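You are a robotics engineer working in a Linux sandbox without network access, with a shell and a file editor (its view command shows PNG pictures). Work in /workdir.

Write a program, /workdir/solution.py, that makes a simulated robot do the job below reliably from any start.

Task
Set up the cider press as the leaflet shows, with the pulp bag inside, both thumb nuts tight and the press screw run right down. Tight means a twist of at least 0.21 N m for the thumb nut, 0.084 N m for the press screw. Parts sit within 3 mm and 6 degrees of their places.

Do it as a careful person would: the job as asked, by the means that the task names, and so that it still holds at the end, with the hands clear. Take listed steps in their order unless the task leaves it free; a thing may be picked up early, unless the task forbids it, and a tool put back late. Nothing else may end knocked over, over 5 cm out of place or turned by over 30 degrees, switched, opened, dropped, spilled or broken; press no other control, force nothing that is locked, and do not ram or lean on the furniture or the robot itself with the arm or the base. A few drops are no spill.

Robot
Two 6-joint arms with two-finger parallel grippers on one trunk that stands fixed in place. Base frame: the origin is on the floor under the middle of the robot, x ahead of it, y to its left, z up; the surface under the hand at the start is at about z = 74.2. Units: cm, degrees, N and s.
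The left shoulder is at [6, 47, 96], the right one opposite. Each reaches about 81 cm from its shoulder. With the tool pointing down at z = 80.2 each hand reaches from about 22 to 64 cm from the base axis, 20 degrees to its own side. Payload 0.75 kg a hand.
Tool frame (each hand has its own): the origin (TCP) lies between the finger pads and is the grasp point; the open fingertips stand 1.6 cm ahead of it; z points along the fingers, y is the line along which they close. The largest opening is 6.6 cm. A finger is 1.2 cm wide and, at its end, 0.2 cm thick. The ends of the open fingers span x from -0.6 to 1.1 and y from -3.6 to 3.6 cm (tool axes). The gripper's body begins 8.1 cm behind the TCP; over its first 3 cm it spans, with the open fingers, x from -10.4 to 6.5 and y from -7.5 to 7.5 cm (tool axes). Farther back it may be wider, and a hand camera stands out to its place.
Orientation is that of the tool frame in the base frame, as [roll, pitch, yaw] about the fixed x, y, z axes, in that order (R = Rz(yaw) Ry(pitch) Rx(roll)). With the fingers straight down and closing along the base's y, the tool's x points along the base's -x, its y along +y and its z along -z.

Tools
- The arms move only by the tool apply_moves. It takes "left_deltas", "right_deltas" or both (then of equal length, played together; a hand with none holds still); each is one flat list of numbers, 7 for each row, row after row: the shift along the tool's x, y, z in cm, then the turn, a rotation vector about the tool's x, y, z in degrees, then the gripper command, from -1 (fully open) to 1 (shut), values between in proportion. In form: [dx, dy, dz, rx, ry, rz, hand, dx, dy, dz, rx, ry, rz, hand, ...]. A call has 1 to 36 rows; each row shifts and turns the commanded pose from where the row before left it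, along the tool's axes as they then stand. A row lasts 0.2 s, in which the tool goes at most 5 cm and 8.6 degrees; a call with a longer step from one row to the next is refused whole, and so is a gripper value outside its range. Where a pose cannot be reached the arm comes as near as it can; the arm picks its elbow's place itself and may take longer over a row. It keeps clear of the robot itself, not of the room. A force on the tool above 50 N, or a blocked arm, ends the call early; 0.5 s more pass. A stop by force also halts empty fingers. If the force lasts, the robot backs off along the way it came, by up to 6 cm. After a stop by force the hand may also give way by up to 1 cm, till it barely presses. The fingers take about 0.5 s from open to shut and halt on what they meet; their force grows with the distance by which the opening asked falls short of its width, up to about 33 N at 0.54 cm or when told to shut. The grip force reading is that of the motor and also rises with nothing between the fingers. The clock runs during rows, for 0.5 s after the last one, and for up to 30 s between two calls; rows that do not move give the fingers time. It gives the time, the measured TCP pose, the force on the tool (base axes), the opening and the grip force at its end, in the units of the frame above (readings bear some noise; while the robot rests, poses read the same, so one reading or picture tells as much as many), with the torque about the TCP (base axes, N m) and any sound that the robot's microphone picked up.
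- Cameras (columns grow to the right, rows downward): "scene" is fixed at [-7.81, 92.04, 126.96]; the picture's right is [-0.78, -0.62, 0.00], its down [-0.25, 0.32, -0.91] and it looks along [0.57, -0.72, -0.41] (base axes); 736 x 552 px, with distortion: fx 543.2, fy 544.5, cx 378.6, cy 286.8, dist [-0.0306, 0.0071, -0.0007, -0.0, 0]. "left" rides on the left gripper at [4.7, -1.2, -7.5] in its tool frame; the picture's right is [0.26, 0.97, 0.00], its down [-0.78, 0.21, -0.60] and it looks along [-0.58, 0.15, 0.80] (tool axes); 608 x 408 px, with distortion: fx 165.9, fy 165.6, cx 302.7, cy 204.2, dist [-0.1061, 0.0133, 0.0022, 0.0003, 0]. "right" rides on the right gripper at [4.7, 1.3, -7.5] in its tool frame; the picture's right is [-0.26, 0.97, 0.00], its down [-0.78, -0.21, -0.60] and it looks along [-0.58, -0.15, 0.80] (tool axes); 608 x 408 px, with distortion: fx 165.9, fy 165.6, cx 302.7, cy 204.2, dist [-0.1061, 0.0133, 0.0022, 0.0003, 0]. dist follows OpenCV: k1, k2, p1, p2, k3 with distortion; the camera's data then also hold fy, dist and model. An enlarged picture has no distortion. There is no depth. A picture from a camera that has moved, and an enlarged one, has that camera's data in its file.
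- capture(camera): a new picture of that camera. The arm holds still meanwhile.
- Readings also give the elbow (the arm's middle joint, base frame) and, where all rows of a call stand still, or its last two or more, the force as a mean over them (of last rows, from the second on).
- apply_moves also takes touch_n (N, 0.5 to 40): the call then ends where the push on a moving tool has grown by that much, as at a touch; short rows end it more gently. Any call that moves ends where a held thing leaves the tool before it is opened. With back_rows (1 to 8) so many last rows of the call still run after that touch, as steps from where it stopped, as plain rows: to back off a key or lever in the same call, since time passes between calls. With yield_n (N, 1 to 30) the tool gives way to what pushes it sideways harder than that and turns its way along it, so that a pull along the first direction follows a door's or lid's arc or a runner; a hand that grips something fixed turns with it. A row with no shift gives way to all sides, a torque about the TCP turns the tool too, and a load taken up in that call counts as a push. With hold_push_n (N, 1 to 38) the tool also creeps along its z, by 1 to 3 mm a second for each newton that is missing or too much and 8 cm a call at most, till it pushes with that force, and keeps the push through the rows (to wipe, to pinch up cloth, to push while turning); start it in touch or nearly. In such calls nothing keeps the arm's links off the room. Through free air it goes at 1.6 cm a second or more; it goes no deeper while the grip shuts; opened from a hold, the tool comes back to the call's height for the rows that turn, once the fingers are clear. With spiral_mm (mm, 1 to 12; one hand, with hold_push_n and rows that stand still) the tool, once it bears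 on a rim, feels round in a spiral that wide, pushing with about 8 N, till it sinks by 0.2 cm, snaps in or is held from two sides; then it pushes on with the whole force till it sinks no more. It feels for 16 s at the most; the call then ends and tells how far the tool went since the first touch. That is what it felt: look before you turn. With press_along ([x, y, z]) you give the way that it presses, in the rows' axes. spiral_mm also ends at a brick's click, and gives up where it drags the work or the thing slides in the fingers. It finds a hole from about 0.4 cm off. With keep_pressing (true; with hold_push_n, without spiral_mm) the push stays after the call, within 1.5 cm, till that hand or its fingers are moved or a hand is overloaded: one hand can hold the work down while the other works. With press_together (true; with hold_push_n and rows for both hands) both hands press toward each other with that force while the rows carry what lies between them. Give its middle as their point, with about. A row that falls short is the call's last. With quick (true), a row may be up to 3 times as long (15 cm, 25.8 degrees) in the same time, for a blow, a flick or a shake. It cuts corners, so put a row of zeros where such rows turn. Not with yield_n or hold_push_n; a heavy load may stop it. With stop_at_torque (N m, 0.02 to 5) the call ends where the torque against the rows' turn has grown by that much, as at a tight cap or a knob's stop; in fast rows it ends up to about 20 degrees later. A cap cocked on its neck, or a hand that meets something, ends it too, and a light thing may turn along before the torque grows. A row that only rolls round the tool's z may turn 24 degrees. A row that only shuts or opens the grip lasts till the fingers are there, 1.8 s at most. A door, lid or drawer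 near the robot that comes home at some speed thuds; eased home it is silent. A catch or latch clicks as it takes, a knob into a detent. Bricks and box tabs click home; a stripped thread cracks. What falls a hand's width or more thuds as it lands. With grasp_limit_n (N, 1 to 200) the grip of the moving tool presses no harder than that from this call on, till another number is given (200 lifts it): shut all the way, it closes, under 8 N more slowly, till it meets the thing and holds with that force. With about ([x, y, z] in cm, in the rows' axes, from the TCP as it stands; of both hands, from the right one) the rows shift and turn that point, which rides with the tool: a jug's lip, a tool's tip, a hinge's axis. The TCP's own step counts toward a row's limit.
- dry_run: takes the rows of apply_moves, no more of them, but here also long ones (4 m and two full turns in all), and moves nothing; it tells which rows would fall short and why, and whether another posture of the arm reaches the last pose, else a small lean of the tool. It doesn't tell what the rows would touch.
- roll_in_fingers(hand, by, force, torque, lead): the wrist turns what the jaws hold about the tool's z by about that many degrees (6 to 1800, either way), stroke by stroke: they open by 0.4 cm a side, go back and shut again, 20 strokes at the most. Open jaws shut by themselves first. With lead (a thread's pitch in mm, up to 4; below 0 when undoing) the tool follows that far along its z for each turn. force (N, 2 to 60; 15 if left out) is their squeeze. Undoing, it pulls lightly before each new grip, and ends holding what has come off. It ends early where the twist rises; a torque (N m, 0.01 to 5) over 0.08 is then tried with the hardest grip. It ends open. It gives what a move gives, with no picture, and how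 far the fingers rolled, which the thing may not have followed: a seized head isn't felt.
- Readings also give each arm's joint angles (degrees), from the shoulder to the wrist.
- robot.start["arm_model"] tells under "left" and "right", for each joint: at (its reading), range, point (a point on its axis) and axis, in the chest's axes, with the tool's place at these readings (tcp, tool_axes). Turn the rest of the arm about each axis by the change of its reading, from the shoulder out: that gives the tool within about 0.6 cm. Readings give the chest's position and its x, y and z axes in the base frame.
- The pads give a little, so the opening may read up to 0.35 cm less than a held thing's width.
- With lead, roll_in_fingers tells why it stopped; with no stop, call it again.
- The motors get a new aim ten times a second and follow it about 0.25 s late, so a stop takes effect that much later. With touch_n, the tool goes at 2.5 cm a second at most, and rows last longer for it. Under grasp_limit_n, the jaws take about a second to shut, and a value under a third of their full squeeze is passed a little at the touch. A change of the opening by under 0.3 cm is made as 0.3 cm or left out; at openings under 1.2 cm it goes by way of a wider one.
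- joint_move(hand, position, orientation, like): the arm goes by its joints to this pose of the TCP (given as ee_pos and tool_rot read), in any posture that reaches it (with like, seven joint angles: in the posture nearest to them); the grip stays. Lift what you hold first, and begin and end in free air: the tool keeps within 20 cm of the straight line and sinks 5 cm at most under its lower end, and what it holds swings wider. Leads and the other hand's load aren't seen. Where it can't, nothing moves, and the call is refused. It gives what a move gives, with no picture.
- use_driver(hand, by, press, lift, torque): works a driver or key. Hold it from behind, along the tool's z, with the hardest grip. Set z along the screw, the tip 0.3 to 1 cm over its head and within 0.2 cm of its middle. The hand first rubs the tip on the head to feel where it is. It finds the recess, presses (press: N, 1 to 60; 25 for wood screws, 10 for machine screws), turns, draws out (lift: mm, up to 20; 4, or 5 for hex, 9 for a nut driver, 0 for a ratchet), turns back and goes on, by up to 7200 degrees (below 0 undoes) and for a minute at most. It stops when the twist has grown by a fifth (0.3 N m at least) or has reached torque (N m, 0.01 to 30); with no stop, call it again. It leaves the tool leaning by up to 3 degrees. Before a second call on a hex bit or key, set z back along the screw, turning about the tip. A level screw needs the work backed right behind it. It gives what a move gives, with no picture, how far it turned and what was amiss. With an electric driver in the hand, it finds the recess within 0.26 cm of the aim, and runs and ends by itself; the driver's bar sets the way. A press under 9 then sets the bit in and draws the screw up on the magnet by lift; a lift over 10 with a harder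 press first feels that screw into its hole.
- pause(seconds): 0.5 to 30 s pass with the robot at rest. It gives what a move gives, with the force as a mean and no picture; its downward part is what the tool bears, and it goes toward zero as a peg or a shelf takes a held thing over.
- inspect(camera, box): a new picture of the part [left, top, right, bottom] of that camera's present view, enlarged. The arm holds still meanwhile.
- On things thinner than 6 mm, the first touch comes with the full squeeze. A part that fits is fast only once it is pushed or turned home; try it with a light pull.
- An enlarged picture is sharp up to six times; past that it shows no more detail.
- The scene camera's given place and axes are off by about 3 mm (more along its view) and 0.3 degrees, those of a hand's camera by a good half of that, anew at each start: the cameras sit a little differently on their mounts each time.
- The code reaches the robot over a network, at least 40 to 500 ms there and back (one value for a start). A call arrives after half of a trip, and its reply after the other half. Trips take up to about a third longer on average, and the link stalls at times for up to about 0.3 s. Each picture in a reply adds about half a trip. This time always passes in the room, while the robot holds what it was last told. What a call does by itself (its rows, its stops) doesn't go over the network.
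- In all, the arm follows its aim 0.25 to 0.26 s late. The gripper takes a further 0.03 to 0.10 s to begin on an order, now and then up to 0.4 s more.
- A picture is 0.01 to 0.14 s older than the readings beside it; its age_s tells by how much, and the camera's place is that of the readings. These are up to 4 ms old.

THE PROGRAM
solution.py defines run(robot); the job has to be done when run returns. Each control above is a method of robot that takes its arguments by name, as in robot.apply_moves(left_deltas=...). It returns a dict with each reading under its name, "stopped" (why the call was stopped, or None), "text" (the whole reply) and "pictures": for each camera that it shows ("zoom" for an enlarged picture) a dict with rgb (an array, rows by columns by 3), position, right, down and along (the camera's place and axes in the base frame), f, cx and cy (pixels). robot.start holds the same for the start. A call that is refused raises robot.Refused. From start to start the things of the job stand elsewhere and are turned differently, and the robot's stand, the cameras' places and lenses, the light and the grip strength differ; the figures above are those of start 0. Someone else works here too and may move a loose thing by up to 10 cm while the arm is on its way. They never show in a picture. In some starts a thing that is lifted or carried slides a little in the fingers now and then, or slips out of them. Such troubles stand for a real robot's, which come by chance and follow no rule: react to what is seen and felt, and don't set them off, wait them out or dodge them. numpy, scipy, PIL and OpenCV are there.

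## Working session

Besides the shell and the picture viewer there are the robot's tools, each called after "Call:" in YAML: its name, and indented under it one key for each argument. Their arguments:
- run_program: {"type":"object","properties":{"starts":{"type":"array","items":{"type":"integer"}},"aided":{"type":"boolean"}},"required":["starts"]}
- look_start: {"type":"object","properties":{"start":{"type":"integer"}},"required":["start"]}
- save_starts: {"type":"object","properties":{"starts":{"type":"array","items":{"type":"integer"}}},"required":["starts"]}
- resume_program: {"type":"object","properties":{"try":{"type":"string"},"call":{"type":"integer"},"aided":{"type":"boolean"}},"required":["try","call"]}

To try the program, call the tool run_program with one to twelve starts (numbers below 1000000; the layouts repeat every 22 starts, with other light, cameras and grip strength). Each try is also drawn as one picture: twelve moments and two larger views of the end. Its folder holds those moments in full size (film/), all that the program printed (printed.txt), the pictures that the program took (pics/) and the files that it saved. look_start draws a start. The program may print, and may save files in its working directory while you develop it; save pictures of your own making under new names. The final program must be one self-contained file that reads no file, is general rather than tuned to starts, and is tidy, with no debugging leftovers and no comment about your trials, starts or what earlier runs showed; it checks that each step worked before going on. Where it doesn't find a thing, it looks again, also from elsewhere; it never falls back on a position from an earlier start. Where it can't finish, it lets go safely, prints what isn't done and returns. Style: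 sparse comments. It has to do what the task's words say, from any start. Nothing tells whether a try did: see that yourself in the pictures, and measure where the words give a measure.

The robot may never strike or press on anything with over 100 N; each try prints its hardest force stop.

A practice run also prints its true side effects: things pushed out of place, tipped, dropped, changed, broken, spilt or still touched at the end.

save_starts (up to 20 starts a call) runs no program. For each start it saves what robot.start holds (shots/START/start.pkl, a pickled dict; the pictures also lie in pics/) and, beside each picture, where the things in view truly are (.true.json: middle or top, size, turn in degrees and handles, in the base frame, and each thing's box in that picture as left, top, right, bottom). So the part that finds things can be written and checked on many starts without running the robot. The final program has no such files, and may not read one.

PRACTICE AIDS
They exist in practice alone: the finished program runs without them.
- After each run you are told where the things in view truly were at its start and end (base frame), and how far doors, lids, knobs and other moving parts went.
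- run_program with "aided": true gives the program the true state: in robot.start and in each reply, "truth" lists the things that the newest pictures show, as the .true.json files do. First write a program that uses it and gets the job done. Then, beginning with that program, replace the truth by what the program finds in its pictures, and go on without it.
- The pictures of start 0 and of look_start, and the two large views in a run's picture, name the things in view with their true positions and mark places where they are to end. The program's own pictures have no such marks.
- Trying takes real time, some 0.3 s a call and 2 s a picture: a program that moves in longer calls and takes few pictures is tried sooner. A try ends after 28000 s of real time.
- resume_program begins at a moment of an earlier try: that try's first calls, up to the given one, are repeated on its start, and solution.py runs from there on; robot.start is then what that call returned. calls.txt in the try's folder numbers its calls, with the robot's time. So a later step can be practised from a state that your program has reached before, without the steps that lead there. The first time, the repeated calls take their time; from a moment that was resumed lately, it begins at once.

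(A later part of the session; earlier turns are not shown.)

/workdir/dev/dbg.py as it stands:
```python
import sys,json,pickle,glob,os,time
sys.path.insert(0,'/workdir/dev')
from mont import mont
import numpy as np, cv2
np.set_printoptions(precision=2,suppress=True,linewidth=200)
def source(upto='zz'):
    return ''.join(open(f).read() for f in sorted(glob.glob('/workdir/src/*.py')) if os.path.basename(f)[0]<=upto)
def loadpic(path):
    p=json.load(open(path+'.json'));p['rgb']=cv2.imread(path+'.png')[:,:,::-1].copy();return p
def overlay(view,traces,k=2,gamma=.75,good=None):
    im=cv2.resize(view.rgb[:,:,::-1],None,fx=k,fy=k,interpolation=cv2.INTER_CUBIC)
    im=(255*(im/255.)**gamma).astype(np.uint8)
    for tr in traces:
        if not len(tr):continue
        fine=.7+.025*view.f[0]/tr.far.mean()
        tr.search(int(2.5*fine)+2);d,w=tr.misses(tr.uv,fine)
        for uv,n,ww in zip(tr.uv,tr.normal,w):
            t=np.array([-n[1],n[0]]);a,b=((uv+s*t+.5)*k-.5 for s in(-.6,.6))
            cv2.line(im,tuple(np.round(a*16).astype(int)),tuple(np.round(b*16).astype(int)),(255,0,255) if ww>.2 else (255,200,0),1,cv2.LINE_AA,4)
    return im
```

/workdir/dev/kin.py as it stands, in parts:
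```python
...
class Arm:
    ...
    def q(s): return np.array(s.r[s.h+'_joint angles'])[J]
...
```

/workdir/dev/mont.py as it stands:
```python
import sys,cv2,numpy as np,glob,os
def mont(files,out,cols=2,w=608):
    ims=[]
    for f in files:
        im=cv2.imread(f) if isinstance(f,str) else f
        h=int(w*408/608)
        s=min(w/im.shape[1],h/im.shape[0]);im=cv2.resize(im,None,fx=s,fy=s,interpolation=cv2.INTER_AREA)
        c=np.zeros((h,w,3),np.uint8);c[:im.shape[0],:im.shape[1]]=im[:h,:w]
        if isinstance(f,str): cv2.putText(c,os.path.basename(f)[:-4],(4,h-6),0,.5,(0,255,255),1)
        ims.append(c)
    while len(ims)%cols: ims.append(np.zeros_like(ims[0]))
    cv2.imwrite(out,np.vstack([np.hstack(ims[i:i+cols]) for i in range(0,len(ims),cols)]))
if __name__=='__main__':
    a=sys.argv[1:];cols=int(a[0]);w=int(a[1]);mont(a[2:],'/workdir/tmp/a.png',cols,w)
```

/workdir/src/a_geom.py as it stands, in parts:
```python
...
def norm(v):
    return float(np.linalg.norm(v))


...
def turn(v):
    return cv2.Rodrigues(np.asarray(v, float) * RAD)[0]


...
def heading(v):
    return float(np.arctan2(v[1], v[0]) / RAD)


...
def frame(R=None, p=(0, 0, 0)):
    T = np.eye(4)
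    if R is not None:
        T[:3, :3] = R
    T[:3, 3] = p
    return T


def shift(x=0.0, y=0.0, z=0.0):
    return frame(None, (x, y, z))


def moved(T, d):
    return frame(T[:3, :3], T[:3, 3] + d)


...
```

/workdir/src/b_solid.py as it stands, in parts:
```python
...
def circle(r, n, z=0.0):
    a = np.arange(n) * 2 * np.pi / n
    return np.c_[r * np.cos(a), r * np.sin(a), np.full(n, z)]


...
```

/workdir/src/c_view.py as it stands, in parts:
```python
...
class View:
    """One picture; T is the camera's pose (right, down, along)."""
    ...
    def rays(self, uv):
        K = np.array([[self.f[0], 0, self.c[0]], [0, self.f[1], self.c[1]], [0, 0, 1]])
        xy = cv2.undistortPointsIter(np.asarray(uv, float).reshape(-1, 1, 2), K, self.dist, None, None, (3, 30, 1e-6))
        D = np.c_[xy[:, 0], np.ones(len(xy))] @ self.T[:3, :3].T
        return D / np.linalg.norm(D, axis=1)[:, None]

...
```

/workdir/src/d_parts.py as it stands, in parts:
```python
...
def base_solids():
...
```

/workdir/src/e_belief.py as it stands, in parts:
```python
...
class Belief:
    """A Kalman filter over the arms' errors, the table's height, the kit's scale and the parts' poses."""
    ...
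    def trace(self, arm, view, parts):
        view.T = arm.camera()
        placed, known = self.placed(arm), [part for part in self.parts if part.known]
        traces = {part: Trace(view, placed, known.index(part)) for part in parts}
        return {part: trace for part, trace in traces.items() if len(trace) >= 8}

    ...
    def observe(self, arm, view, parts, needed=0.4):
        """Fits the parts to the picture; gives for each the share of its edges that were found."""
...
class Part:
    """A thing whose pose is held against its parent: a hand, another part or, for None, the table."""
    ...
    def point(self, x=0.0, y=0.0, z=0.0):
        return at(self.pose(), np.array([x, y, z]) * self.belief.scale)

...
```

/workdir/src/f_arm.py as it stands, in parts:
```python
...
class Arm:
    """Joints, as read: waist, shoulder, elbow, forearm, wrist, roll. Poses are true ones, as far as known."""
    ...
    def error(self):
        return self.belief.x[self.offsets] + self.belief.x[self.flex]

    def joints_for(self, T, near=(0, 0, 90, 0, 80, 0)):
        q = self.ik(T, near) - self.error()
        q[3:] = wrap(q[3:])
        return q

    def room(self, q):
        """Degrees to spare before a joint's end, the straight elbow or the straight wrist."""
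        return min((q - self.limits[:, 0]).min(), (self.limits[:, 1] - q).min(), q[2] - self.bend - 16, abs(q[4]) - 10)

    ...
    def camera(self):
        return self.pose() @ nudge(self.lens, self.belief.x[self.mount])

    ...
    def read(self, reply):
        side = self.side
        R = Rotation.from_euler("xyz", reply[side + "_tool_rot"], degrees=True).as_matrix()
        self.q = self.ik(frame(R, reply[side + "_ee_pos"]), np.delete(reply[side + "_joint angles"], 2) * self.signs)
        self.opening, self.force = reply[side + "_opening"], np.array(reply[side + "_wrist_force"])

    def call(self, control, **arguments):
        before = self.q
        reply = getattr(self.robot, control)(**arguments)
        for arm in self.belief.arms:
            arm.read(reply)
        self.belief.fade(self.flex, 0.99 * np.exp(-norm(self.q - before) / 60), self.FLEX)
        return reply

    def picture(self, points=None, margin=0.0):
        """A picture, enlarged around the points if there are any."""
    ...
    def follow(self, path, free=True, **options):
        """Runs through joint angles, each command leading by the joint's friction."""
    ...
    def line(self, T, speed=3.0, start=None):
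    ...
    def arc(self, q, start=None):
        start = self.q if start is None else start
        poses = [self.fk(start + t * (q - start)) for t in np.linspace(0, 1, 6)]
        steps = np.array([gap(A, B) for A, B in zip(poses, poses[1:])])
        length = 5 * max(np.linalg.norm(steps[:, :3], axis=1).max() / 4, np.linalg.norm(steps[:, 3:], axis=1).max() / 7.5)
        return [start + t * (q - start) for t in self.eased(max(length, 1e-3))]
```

View /workdir/tmp/a.png

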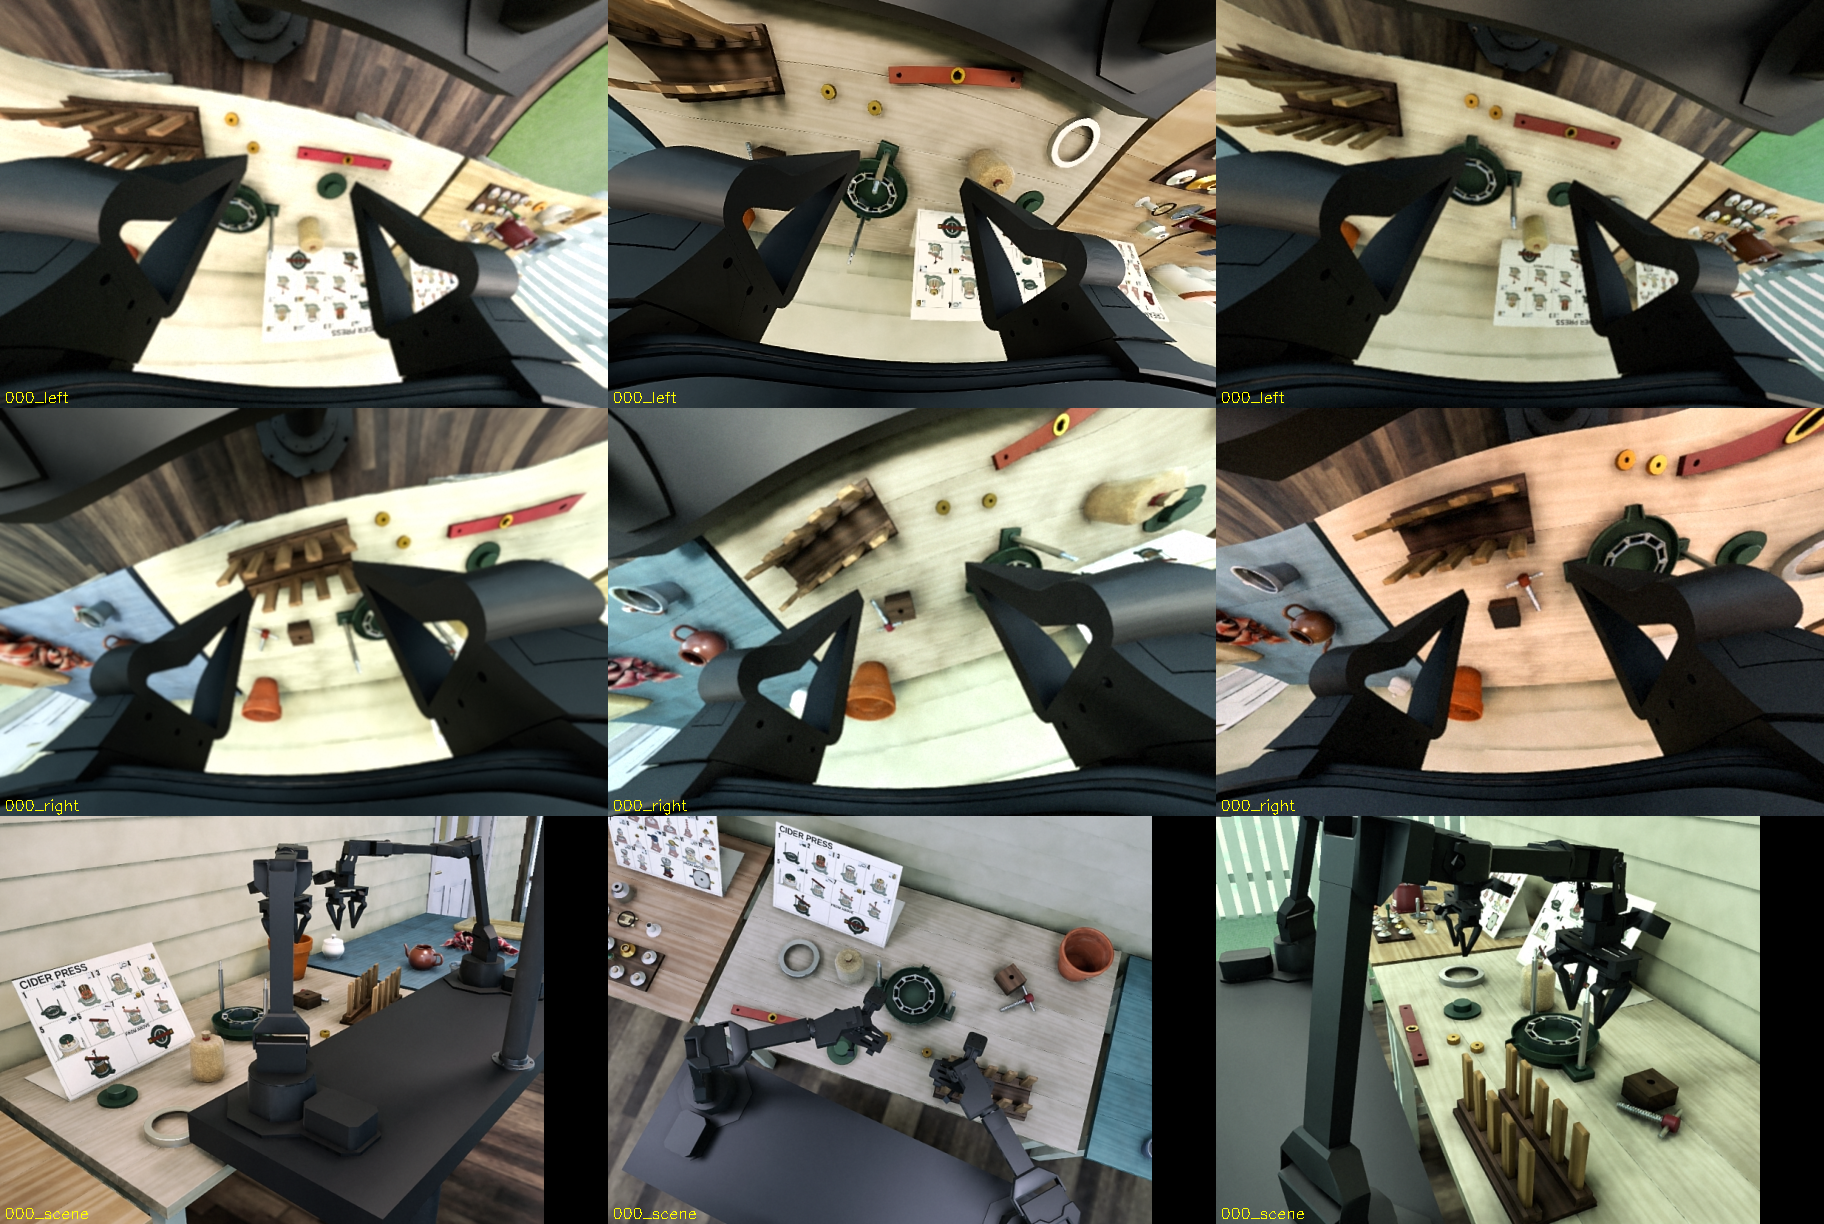

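```bash
cd /workdir; cat >> src/f_arm.py <<'E'

    def glide(self, T, speed=3.0, **options):
        return self.follow(self.line(T, speed), **options)

    def swing(self, T):
        return self.follow(self.arc(self.joints_for(T)))

    def off(self, T, point=(0, 0, 0)):
        d = gap(self.pose() @ shift(*point), T @ shift(*point))
        return norm(d[:3]) + 0.1 * norm(d[3:])

    def settle(self, T, tolerance=0.1, point=(0, 0, 0)):
        for _ in range(5):
            if self.off(T, point) < tolerance:
                break
            self.glide(T, 1.0)

    def fingers(self, opening, **options):
        self.grip = float(np.clip(1 - opening / 3.3, -1, 1))
        self.call("apply_moves", **{self.side + "_deltas": [0] * 6 + [self.grip]}, **options)

    def aimed(self, point, tilt, swerve=0.0, roll=0.0):
        """The hand's axes for pointing down at a point, tilted away from the shoulder."""
        way = heading(point - self.shoulder)
        return rz(way + swerve) @ turn([0, 180 - tilt, 0]) @ rz(swerve + roll)

    def lookout(self, point, distance, tilt=0.0, swerve=0.0, roll=0.0):
        """A pose within reach from which the camera sees the point along the fingers."""
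        for more in range(0, 50, 5):
            R = self.aimed(point, tilt + more, swerve, roll)
            T = frame(R, point - distance * R[:, 2] - R @ self.lens[:3, 3])
            if self.room(self.joints_for(T)) > 5:
                break
        return T
E
cat > dev/harness.py <<'E'


# ================================================================ DEV HARNESS
import sys, os, pickle, time, io
sys.path.insert(0, '/workdir/dev')
import dbg
np.set_printoptions(precision=2, suppress=True, linewidth=200)
class _P(pickle.Pickler):
    def persistent_id(s, o):
        if isinstance(o, type) and globals().get(o.__name__) is o and o.__module__ == View.__module__: return ('c', o.__name__)
        if isinstance(o, Rec) or getattr(o, 'is_robot', False) is True: return ('r', '')
class _U(pickle.Unpickler):
    robot = None
    def persistent_load(s, p): return globals()[p[1]] if p[0] == 'c' else s.robot
def dump(o, path):
    with open(path, 'wb') as f: _P(f).dump(o)
def load(path, robot=None):
    u = _U(open(path, 'rb')); u.robot = robot; return u.load()
_vi = View.__init__
def _vinit(s, picture): _vi(s, picture); s.pic = picture
def _vset(s, st): _vinit(s, st[0]); s.__dict__.update(st[1])
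View.__init__ = _vinit; View.__setstate__ = _vset
View.__getstate__ = lambda s: (s.pic, {k: v for k, v in s.__dict__.items() if k not in ('pic', 'rgb', 'smooth', 'gx', 'gy', 'maps')})
class Rec:
    n = 0; t = 0; truth = None
    def __init__(s, robot): s.r = robot; s.start = robot.start; s.Refused = robot.Refused; s.log = open('replies.txt', 'w'); s.t0 = time.time()
    def __getattr__(s, name):
        def f(**k):
            Rec.n += 1
            try: r = getattr(s.r, name)(**k)
            except s.Refused as e: print('REFUSED', Rec.n, name, e); raise
            Rec.t = r.get('time', Rec.t); Rec.truth = r.get('truth', Rec.truth); Rec.last = r
            s.log.write('#%d %s real %.0f %s\n%s\n' % (Rec.n, name, time.time() - s.t0, {a: (len(b) // 7 if a.endswith('deltas') else b) for a, b in k.items()}, r['text'][:3000])); s.log.flush()
            notes = [l for l in r['text'].split('\n') if l and not l.startswith(('time', 'left_', 'right_', 'chest', 'left joints', 'right joints', 'truth', 'picture', 'Picture'))] if name not in ('capture', 'inspect') else []
            if notes: log('  !', name, ' | '.join(notes)[:400])
            return r
        return f
_logf = None
def log(*a):
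    global _logf
    if _logf is None: _logf = open('log.txt', 'w') if os.getcwd().startswith('/workdir/runs') else sys.stdout
    print('#%d t%.0f' % (Rec.n, Rec.t), *a, file=_logf, flush=True)
_obs = Belief.observe; _depth = [0]; SAVE = os.getcwd().startswith('/workdir/runs'); _k = [0]
def _observe(s, arm, view, parts, *a, **k):
    if _depth[0] or not parts: return _obs(s, arm, view, parts, *a, **k)
    _k[0] += 1; tag = 'ob/%04d_%03d' % (Rec.n, _k[0])
    if SAVE: os.makedirs('ob', exist_ok=True); dump((s, arm, view, parts, a, k), tag + '.pkl')
    pre = {p: inv(arm.pose()) @ p.pose() for p in parts}; R = arm.pose()[:3, :3]
    _depth[0] += 1
    try: r = _obs(s, arm, view, parts, *a, **k)
    finally: _depth[0] -= 1
    def d(p):
        g = gap(pre[p], inv(arm.pose()) @ p.pose()); return np.r_[R @ g[:3], R @ g[3:]]
    log('  ob', _k[0], arm.side[0], 'f%d' % view.f[0], *['%s %.2f %s' % (p.name, r[p], d(p)) for p in parts])
    if SAVE:
        im = dbg.overlay(view, s.trace(arm, view, parts).values(), 1.5)
        cv2.putText(im, ' '.join('%s %.2f' % (p.name, r[p]) for p in parts), (4, 18), 0, .6, (0, 0, 255), 2); cv2.imwrite(tag + '.jpg', im)
    return r
Belief.observe = _observe
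_fol = Arm.follow; MOVES = []
def _follow(s, path, free=True, **o):
    q0, c0, w0 = s.q.copy(), s.command.copy(), s.way.copy()
    r = _fol(s, path, free, **o)
    e = gap(s.pose(path[-1]), s.pose())
    log('mv', s.side[0], len(path), s.pose()[:3, 3], 'err', e[:3], 'dq', path[-1] - q0, 'qerr', s.q - path[-1], 'F', s.force.round(0), r or '')
    if SAVE:
        with open('moves.pkl', 'ab') as f: pickle.dump(dict(side=s.side, q0=q0, c0=c0, w0=w0, path=np.array(path), q=s.q, way=s.way, play=s.play, free=free, F=s.force), f)
    return r
Arm.follow = _follow
E
cat > dev/build.py <<'E'
import sys; sys.path.insert(0,'/workdir/dev')
from dbg import source
s=source()
if len(sys.argv)>1: s+=open('/workdir/dev/harness.py').read()+'\n'+open(sys.argv[1]).read()
open('/workdir/solution.py','w').write(s); compile(s,'solution.py','exec')
E
cat > dev/off.py <<'E'
import sys; sys.path.insert(0,'/workdir/dev')
from dbg import *
exec(source()+open('/workdir/dev/harness.py').read())
E
cat > dev/m_survey.py <<'E'
def run(robot):
    robot=Rec(robot);st=robot.start
    B=Belief(74.2);L,R=Arm(robot,B,'left'),Arm(robot,B,'right')
    data=[]
    def snap(a,tag,pts=None,m=0):
        v=a.picture(pts,m);data.append((tag,a.side,a.q.copy(),v));return v
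    def pose(p,tilt,way=0):return frame(rz(way)@turn([0,180-tilt,0]),p)
    t=[t for t in st['truth'] if t['name']=='press base'][0]
    base=Part(B,'base',base_solids())
    base.put(None,frame(rz(t['yaw']),np.r_[t['centre'][:2],0])@shift(0,.72*t['size'][0]/26),[.5,.5,.01,.05,.05,2])
    park={L:pose([26,36,108],0),R:pose([26,-36,108],0)}
    R.swing(park[R])
    for a in (L,R):
        sg=1 if a is L else -1
        a.swing(pose([36,3+6*sg,106],28,-12*sg));snap(a,'first')
        snap(a,'firstz',np.array([[x,y,78] for x in(34,68) for y in(-18,24)]))
        seen=[]
        for dist,tilt,sw,ro in((40,30,0,0),(36,28,0,25),(34,30,30,65),(34,30,-30,10),(32,20,-20,-50),(32,15,0,-95),(34,42,15,-20)):
            a.swing(a.lookout(base.point(z=5),dist,tilt,sw*sg,ro*sg))
            v=snap(a,'cal',at(base.pose(),circle(11,8,4)),10);B.observe(a,v,[base]);log(a.error(),B.table,B.scale)
        for p,tilt in(([32,14,104],5),([44,12,104],18),([46,40,104],15),([30,42,104],5)) if a is L else (([32,-12,104],5),([45,-18,104],15),([32,-36,104],5)):
            a.swing(pose(p,tilt));snap(a,'wide')
            v=a.wide;v.T=a.camera()
            for box in([90,20,320,175],[288,20,518,175]):
                snap(a,'tile',v.T[:3,3]+v.rays(np.reshape(box,(2,2)))*30)
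                log([(t['name'],t['centre'],t['size'],t['yaw'],t['tilt']) for t in Rec.truth if t['name'] not in('oak stave',)])
                data[-1]+=(Rec.truth,)
        a.swing(park[a])
    dump((B,data,st['truth']),'survey.pkl')
    if os.environ.get('X') or os.path.exists('/workdir/tmp/extra'):
        # small-step test
        T=pose([36,20,98],0);L.swing(T);rng=np.random.default_rng(0)
        for i in range(14):
            G=moved(T,rng.normal(0,.3,3));L.glide(G,1.0);L.glide(G,1.0)
        for i in range(3):
            L.glide(moved(T,-2*UP),1.0);L.glide(T,1.0)
        # hand-over test with empty hands
        top=np.array([28,2,104.]);way=100
        S=frame(rz(way),top)
        TR=S@frame(turn([0,180-62,0]),[0,0,-6.5]);TL=S@frame(turn([0,180+15,0])@rz(180),[0,0,-.3])
        log(R.joints_for(TR),L.joints_for(TL))
        L.swing(moved(TL,[0,14,6]));R.fingers(1);R.swing(TR);L.fingers(3)
        for d in([0,3,6],[0,0,4],[0,0,2],[0,0,0],[0,0,-1]):
            L.glide(moved(TL,d),1.5);robot.capture(camera='scene')
        robot.capture(camera='left');robot.capture(camera='right')
        L.glide(moved(TL,[0,14,6]))
E
touch tmp/extra; python3 dev/build.py dev/m_survey.py
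```

```text
(no output)
```

Call:
run_program:
  starts: [5]
  aided: true

```text
start 5: the program ran to its end; ended at 170 s after 117 calls; force stops 0; side effects: none; picture: runs/006_start5/film.png
truly, at the start (base frame, cm): press base middle [42.0, 2.3, 83.1], turned -95.0 degrees; oak stave middle [26.6, -23.2, 80.4], turned -77.0 degrees; oak stave middle [27.9, -28.6, 80.4], turned -77.0 degrees; oak stave middle [29.1, -34.0, 80.4], turned -77.0 degrees; oak stave middle [30.4, -39.4, 80.4], turned -77.0 degrees; oak stave middle [31.6, -44.7, 80.4], turned -77.0 degrees; oak stave middle [34.3, -21.4, 80.4], turned -77.0 degrees; oak stave middle [35.6, -26.8, 80.4], turned -77.0 degrees; oak stave middle [36.8, -32.2, 80.4], turned -77.0 degrees; oak stave middle [38.1, -37.6, 80.4], turned -77.0 degrees; oak stave middle [39.3, -43.0, 80.4], turned -77.0 degrees; top hoop middle [44.8, 45.0, 74.4], turned -153.0 degrees; pulp bag middle [54.1, 25.0, 79.6], turned -54.0 degrees; pressing plate middle [39.8, 23.9, 74.9], turned -113.0 degrees; crossbeam middle [28.0, 36.8, 74.4], turned 92.0 degrees; thumb nut middle [27.8, 9.9, 74.2], turned -16.0 degrees
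truly, at the end (base frame, cm): press base middle [42.0, 2.3, 83.1], turned -95.0 degrees; oak stave middle [26.6, -23.2, 80.4], turned -77.0 degrees; oak stave middle [27.9, -28.6, 80.4], turned -77.0 degrees; oak stave middle [29.1, -34.0, 80.4], turned -77.0 degrees; oak stave middle [30.4, -39.4, 80.4], turned -77.0 degrees; oak stave middle [31.6, -44.7, 80.4], turned -77.0 degrees; oak stave middle [34.3, -21.4, 80.4], turned -77.0 degrees; oak stave middle [35.6, -26.8, 80.4], turned -77.0 degrees; oak stave middle [36.8, -32.2, 80.4], turned -77.0 degrees; oak stave middle [38.1, -37.6, 80.4], turned -77.0 degrees; oak stave middle [39.3, -43.0, 80.4], turned -77.0 degrees; top hoop middle [44.8, 45.0, 74.4], turned -153.0 degrees; pulp bag middle [54.1, 25.0, 79.6], turned -54.0 degrees; pressing plate middle [39.8, 23.9, 74.9], turned -113.0 degrees; crossbeam middle [28.0, 36.8, 74.4], turned 92.0 degrees; thumb nut middle [27.8, 9.9, 74.2], turned -16.0 degrees
```

```bash
cd /workdir; cut -c1-230 runs/006_start5/log.txt | grep -v "^#[0-9]* t[0-9]* \[(" | awk 'NR<=22 || NR>=68'; tail -30 runs/006_start5/replies.txt | grep '^#'
```

```text
#1 t2 mv r 6 [ 26.02 -35.98 108.26] err [0.02 0.02 0.26] dq [ -4.63 -21.35  20.55  -0.02  -0.15  -4.53] qerr [-0.   -0.29 -0.27  0.03 -0.02 -0.4 ] F [2. 2. 2.] 
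#2 t4 mv l 7 [ 35.81   9.06 105.98] err [-0.19  0.06 -0.02] dq [ -6.78 -11.26   6.48  21.77 -14.37   1.01] qerr [-0.06 -0.13  0.09 -0.31  0.31  0.24] F [ 2. -4.  2.] 
#5 t7 mv l 8 [ 36.11  12.52 109.68] err [0.14 0.09 0.01] dq [ 11.48 -11.38   8.33 -22.71  -8.89  54.  ] qerr [ 0.03 -0.25  0.45  0.43 -0.71 -0.36] F [ 2. -3.  1.] 
#6 t7   ob 1 l f398 base 0.95 [ 1.04 -0.69  0.39 -1.25 -1.33  3.9 ]
#6 t7 [ 0.35  0.29 -0.07 -1.2   1.63  2.02] 73.73988278046497 0.9984997501937087
#7 t10 mv l 6 [ 35.8    8.85 105.82] err [-0.09 -0.06 -0.3 ] dq [-3.86  6.33 -2.21  2.67 -3.45 19.61] qerr [-0.08  0.31  0.01 -0.16  0.18  0.41] F [-1.  2. -2.] 
#8 t10   ob 2 l f364 base 0.98 [-0.12  0.01 -0.21  0.03  0.01 -0.04]
#8 t10 [ 0.75  0.16 -0.18 -1.81  1.84  3.32] 73.68325310182804 1.001825534083642
#9 t14 mv l 9 [ 28.66   2.2  101.94] err [-0.15 -0.21 -0.09] dq [-20.03   8.65  -3.62  25.7    4.82  11.28] qerr [-0.31  0.41 -0.42  0.15  0.28 -0.18] F [-1.  2. -1.] 
#10 t14   ob 3 l f323 base 0.91 [ 0.05 -0.25 -0.37 -0.34 -0.21 -0.2 ]
#10 t14 [ 0.97 -0.15 -0.16 -2.24  2.18  4.3 ] 73.43714170053993 1.0115470598591005
#11 t18 mv l 12 [ 43.58  12.76 103.17] err [ 0.21  0.23 -0.23] dq [ 37.43   0.1   -2.61 -48.72   0.08  -4.65] qerr [ 0.47  0.3  -0.03 -0.33  0.21 -0.16] F [-2.  1. -1.] 
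#12 t18   ob 4 l f338 base 0.91 [ 0.13 -0.11 -0.06 -0.06  0.02  0.09]
#12 t18 [ 0.94 -0.11 -0.19 -2.22  2.29  4.46] 73.34865264756935 1.0150558050874414
#13 t22 mv l 11 [ 44.26  11.26 101.68] err [ 0.01 -0.18  0.1 ] dq [ -4.9    5.6   -8.14  12.87   4.86 -68.58] qerr [-0.17  0.17 -0.43  0.06  0.11  0.07] F [-2.  2. -2.] 
#14 t22   ob 5 l f319 base 0.93 [ 0.1  -0.08 -0.12  0.04  0.02  0.05]
#14 t22 [ 0.96 -0.12 -0.21 -2.3   2.27  4.59] 73.24987965274629 1.0190418512633634
#15 t25 mv l 9 [ 40.71  11.31 101.66] err [-0.19  0.04  0.09] dq [ -5.91  -3.44   4.43   9.51   1.1  -53.11] qerr [-0.21 -0.36  0.37  0.22 -0.02 -0.43] F [ 2. -3. -1.] 
#16 t25   ob 6 l f326 base 0.88 [ 0.02  0.01  0.05  0.02 -0.1   0.01]
#16 t25 [ 1.01 -0.08 -0.25 -2.4   2.3   4.65] 73.27399555629447 1.0181420969512716
#17 t30 mv l 15 [ 31.84  12.17 101.43] err [0.14 0.19 0.32] dq [-16.07 -23.34  40.25  32.1  -37.21  38.74] qerr [ 0.47 -0.68  0.41 -0.2  -0.71  0.84] F [ 2. -3.  0.] 
#18 t30   ob 7 l f365 base 0.90 [0.02 0.06 0.04 0.05 0.01 0.07]
#79 t111 mv l 3 [36.   20.21 98.03] err [-0.12 -0.1   0.07] dq [ 0.63 -0.29  0.35  0.13 -0.19  0.66] qerr [-0.29 -0.09 -0.02  0.15  0.08 -0.39] F [ 2. -3.  1.] 
#80 t112 mv l 2 [36.1  20.33 97.94] err [-0.02  0.01 -0.02] dq [ 0.29  0.09  0.02 -0.15 -0.08  0.39] qerr [ 0.07 -0.16  0.25 -0.15 -0.28  0.04] F [ 0. -1.  2.] 
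#81 t114 mv l 3 [36.41 19.84 98.07] err [-0.    0.03 -0.03] dq [-0.34  1.12 -1.87  0.15  0.93 -0.31] qerr [ 0.06 -0.19  0.33 -0.07 -0.37 -0.06] F [-2.  2. -0.] 
#82 t115 mv l 2 [36.45 19.76 98.11] err [ 0.04 -0.04  0.  ] dq [-0.06  0.19 -0.33  0.07  0.37  0.06] qerr [ 0.05  0.22 -0.31 -0.09  0.27  0.13] F [-2.  2. -1.] 
#83 t117 mv l 3 [36.34 20.1  97.71] err [ 0.07  0.07 -0.06] dq [ 0.06 -0.56  1.43  0.09 -1.05 -0.02] qerr [ 0.12  0.15 -0.08  0.06  0.11  0.23] F [ 2. -3.  0.] 
#84 t118 mv l 1 [36.27 20.11 97.76] err [ 0.    0.08 -0.01] dq [-0.12 -0.15  0.08 -0.06 -0.11 -0.23] qerr [ 0.03 -0.02  0.06  0.14  0.07  0.12] F [ 3. -3.  0.] 
#85 t119 mv l 3 [35.74 19.88 98.01] err [ 0.02  0.02 -0.06] dq [-0.72 -0.64  0.29 -0.14  0.24 -0.81] qerr [-0.01 -0.02  0.13  0.1  -0.19  0.01] F [ 3. -2.  0.] 
#86 t120 mv l 1 [35.63 19.88 98.18] err [-0.09  0.02  0.12] dq [ 0.01  0.02 -0.13 -0.1   0.19 -0.01] qerr [-0.08 -0.1  -0.09  0.01  0.33 -0.03] F [ 1. -1. -1.] 
#87 t122 mv l 2 [35.71 19.83 98.1 ] err [ 0.01 -0.1   0.15] dq [ 0.13  0.02  0.43 -0.01 -0.59  0.08] qerr [-0.16 -0.24  0.03  0.11 -0.28 -0.14] F [ 2. -2.  1.] 
#88 t123 mv l 2 [35.69 19.86 97.76] err [-0.01 -0.08 -0.2 ] dq [ 0.16  0.24 -0.03 -0.11  0.28  0.14] qerr [-0.07  0.3  -0.03 -0.05 -0.06 -0.13] F [-1.  0.  1.] 
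#89 t124 mv l 3 [36.1  20.19 97.83] err [-0.06  0.12 -0.28] dq [ 0.65  0.12 -0.85  0.05  0.52  0.71] qerr [ 0.11  0.1   0.41 -0.07 -0.17 -0.34] F [-2.  2. -2.] 
#90 t126 mv l 2 [36.22 20.06 98.25] err [ 0.06 -0.    0.15] dq [-0.11 -0.1  -0.41  0.07  0.17  0.34] qerr [ 0.06  0.   -0.29 -0.01  0.25  0.23] F [ 0.  0. -1.] 
#91 t128 mv l 3 [35.8  19.91 98.25] err [-0.   -0.05  0.02] dq [-0.51 -0.42  0.61  0.01 -0.16 -0.67] qerr [-0.03 -0.09  0.09 -0.06 -0.23  0.14] F [ 2. -2.  0.] 
#92 t129 mv l 2 [35.75 19.88 98.26] err [-0.05 -0.08  0.02] dq [ 0.03  0.09 -0.09  0.06  0.23 -0.14] qerr [-0.18 -0.12  0.12  0.09 -0.22 -0.05] F [-1.  2. -1.] 
#93 t130 mv l 3 [36.4  19.54 98.53] err [-0.04 -0.09  0.07] dq [ 0.43  1.35 -2.24 -0.09  1.11  0.3 ] qerr [-0.02  0.04 -0.2  -0.23  0.2   0.23] F [-3.  2. -1.] 
#94 t132 mv l 2 [36.37 19.66 98.41] err [-0.08  0.03 -0.04] dq [ 0.02 -0.04  0.2   0.23 -0.2  -0.23] qerr [-0.03  0.14 -0.1  -0.01  0.38 -0.13] F [ 1. -1.  0.] 
#95 t134 mv l 5 [36.05 20.02 96.2 ] err [0.05 0.02 0.2 ] dq [ 0.   -0.11  4.89  0.01 -5.19  0.11] qerr [ 0.08 -0.12 -0.24 -0.03  0.27 -0.1 ] F [ 2. -2. -0.] 
#96 t136 mv l 5 [36.1  19.99 97.82] err [ 0.1  -0.01 -0.18] dq [-0.08 -0.82 -2.4   0.03  3.31  0.1 ] qerr [ 0.04 -0.02  0.38  0.09 -0.74  0.14] F [ 0. -0. -2.] 
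#97 t138 mv l 5 [35.89 20.04 96.02] err [-0.11  0.04  0.02] dq [-0.04  0.96  2.26 -0.09 -2.84 -0.14] qerr [-0.15  0.05 -0.12  0.19  0.49 -0.31] F [ 0. -1.  0.] 
#98 t140 mv l 5 [36.08 19.95 97.91] err [ 0.08 -0.05 -0.09] dq [ 0.15 -0.99 -2.52 -0.19  3.09  0.31] qerr [-0.05  0.3  -0.24  0.15  0.07  0.06] F [ 0. -1. -1.] 
#99 t142 mv l 5 [36.01 20.11 95.96] err [ 0.01  0.11 -0.04] dq [ 0.05  0.64  2.88 -0.15 -3.64 -0.06] qerr [ 0.22  0.01  0.08 -0.19  0.09  0.38] F [-0.  0.  0.] 
#100 t144 mv l 5 [35.97 19.94 97.99] err [-0.03 -0.06 -0.01] dq [-0.22 -0.94 -2.72  0.19  3.49 -0.38] qerr [-0.14 -0.2   0.3   0.1  -0.47 -0.13] F [-0. -1. -2.] 
#100 t144 [  51.7    17.78  103.89   82.39   39.46 -105.81] [-62.85  18.59  70.92  -2.32  74.31  13.76]
#101 t147 mv l 14 [ 28.02  16.15 109.87] err [0.02 0.15 0.17] dq [ -8.71 -14.42  -3.26  -7.42   4.94  71.48] qerr [-0.07 -0.28 -0.02  0.46  0.11 -0.35] F [ 0.  0. -2.] 
#103 t154 mv r 26 [28.02  2.03 96.58] err [ 0.02  0.03 -0.92] dq [  23.16   42.88   -6.32   82.18  -52.63 -136.22] qerr [-0.04  1.12 -0.39 -0.92  0.28  0.62] F [-1. -2.  0.] 
#105 t158 mv l 10 [ 27.99   4.97 109.63] err [-0.01 -0.03 -0.07] dq [ -9.32  19.03 -23.63   1.95   4.03  -9.5 ] qerr [ 0.01  0.2  -0.19 -0.1   0.21 -0.09] F [-2.  3. -3.] 
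#107 t161 mv l 5 [ 27.98   1.92 107.65] err [-0.02 -0.08 -0.05] dq [-1.9   5.13 -3.83  0.56 -1.67 -1.67] qerr [-0.03  0.22 -0.25 -0.09  0.12  0.19] F [-2.  3. -2.] 
#109 t163 mv l 4 [ 27.9    1.85 105.54] err [-0.1  -0.15 -0.16] dq [ 0.03 -0.77  4.94  0.05 -4.24  0.14] qerr [-0.25  0.13  0.12  0.16 -0.32 -0.23] F [ 2. -4.  2.] 
#111 t165 mv l 4 [ 28.09   2.14 103.61] err [ 0.09  0.14 -0.09] dq [ 0.25 -0.34  4.03 -0.22 -3.6   0.55] qerr [ 0.26 -0.12  0.33 -0.24 -0.1   0.21] F [ 3. -4.  1.] 
#113 t167 mv l 3 [ 28.06   1.98 102.87] err [ 0.06 -0.02  0.17] dq [-0.26  0.12  1.57  0.2  -1.8  -0.04] qerr [ 0.01  0.28 -0.79  0.11  0.76 -0.23] F [-1. -1.  1.] 
#117 t170 mv l 8 [ 27.88  16.07 109.57] err [-0.12  0.07 -0.13] dq [ 11.28 -23.34  17.75  -2.71   6.5   11.05] qerr [ 0.06 -0.56  0.98 -0.28 -0.84  0.33] F [ 2. -2.  2.] 
#114 capture real 173 {'camera': 'scene'}
#115 capture real 174 {'camera': 'left'}
#116 capture real 175 {'camera': 'right'}
#117 apply_moves real 177 {'left_deltas': 8}
```

```bash
cd /workdir; ls runs/006_start5/pics/*.png | tail -8; P=runs/006_start5/pics; python3 dev/mont.py 3 600 $(ls $P/*scene.png | tail -2) $(ls $P/*left.png | tail -1) $(ls $P/*right.png | tail -1) $P/001_left.png $P/002_zoom.png $P/010_left.png $P/011_zoom.png $P/012_zoom.png
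```

```text
runs/006_start5/pics/076_zoom.png
runs/006_start5/pics/128_scene.png
runs/006_start5/pics/130_scene.png
runs/006_start5/pics/132_scene.png
runs/006_start5/pics/134_scene.png
runs/006_start5/pics/136_scene.png
runs/006_start5/pics/137_left.png
runs/006_start5/pics/138_right.png[ WARN:0@0.073] global loadsave.cpp:275 findDecoder imread_('runs/006_start5/pics/001_left.png'): can't open/read file: check file path/integrity
Traceback (most recent call last):
  File "/workdir/dev/mont.py", line 14, in <module>
    a=sys.argv[1:];cols=int(a[0]);w=int(a[1]);mont(a[2:],'/workdir/tmp/a.png',cols,w)
                                              ~~~~^^^^^^^^^^^^^^^^^^^^^^^^^^^^^^^^^^^
  File "/workdir/dev/mont.py", line 7, in mont
    s=min(w/im.shape[1],h/im.shape[0]);im=cv2.resize(im,None,fx=s,fy=s,interpolation=cv2.INTER_AREA)
            ^^^^^^^^
AttributeError: 'NoneType' object has no attribute 'shape'
```

View /workdir/tmp/a.png

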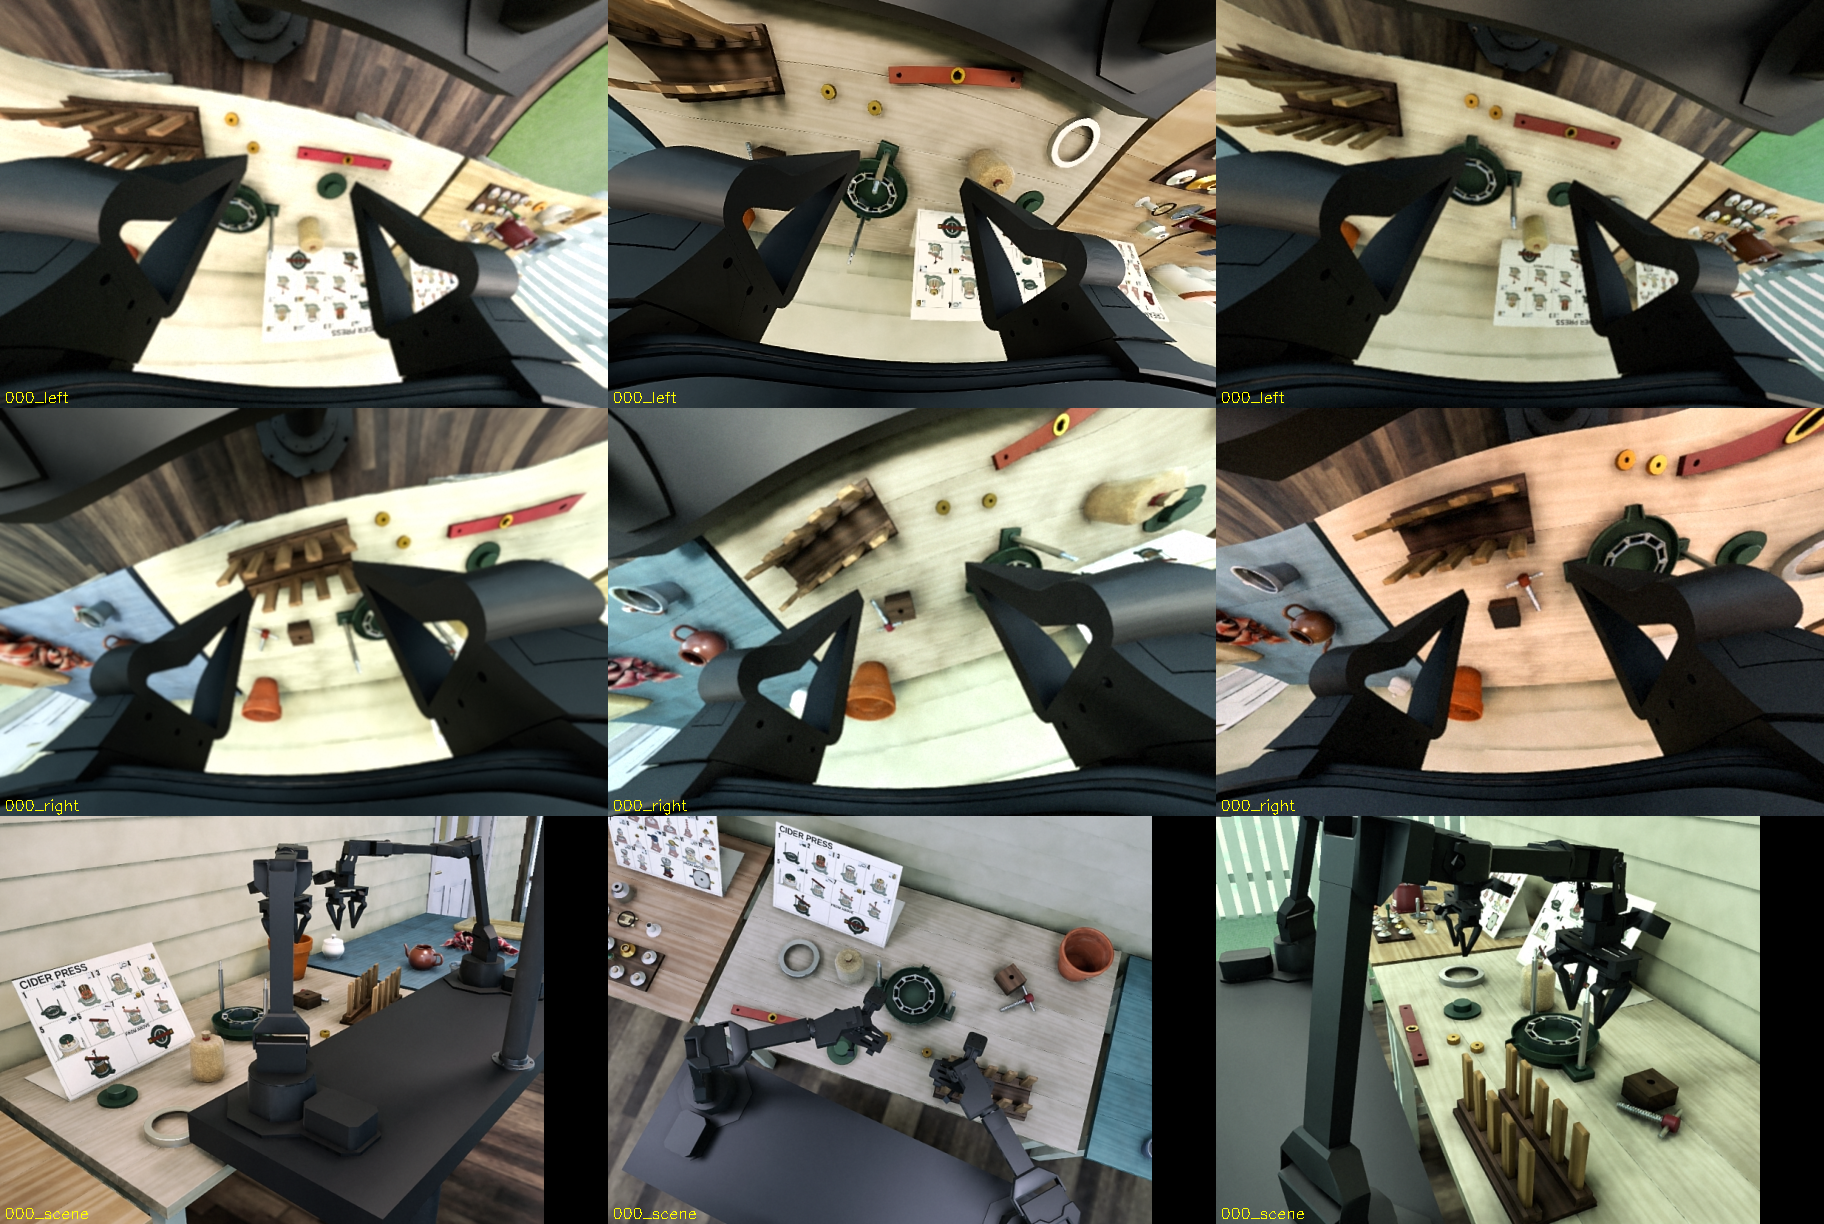

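```bash
cd /workdir; P=runs/006_start5/pics; python3 dev/mont.py 3 500 $P/134_scene.png $P/137_left.png $P/138_right.png $(ls $P/*.png | grep -v 000_ | sed -n '1p;2p;11p')
```

```text
(no output)
```

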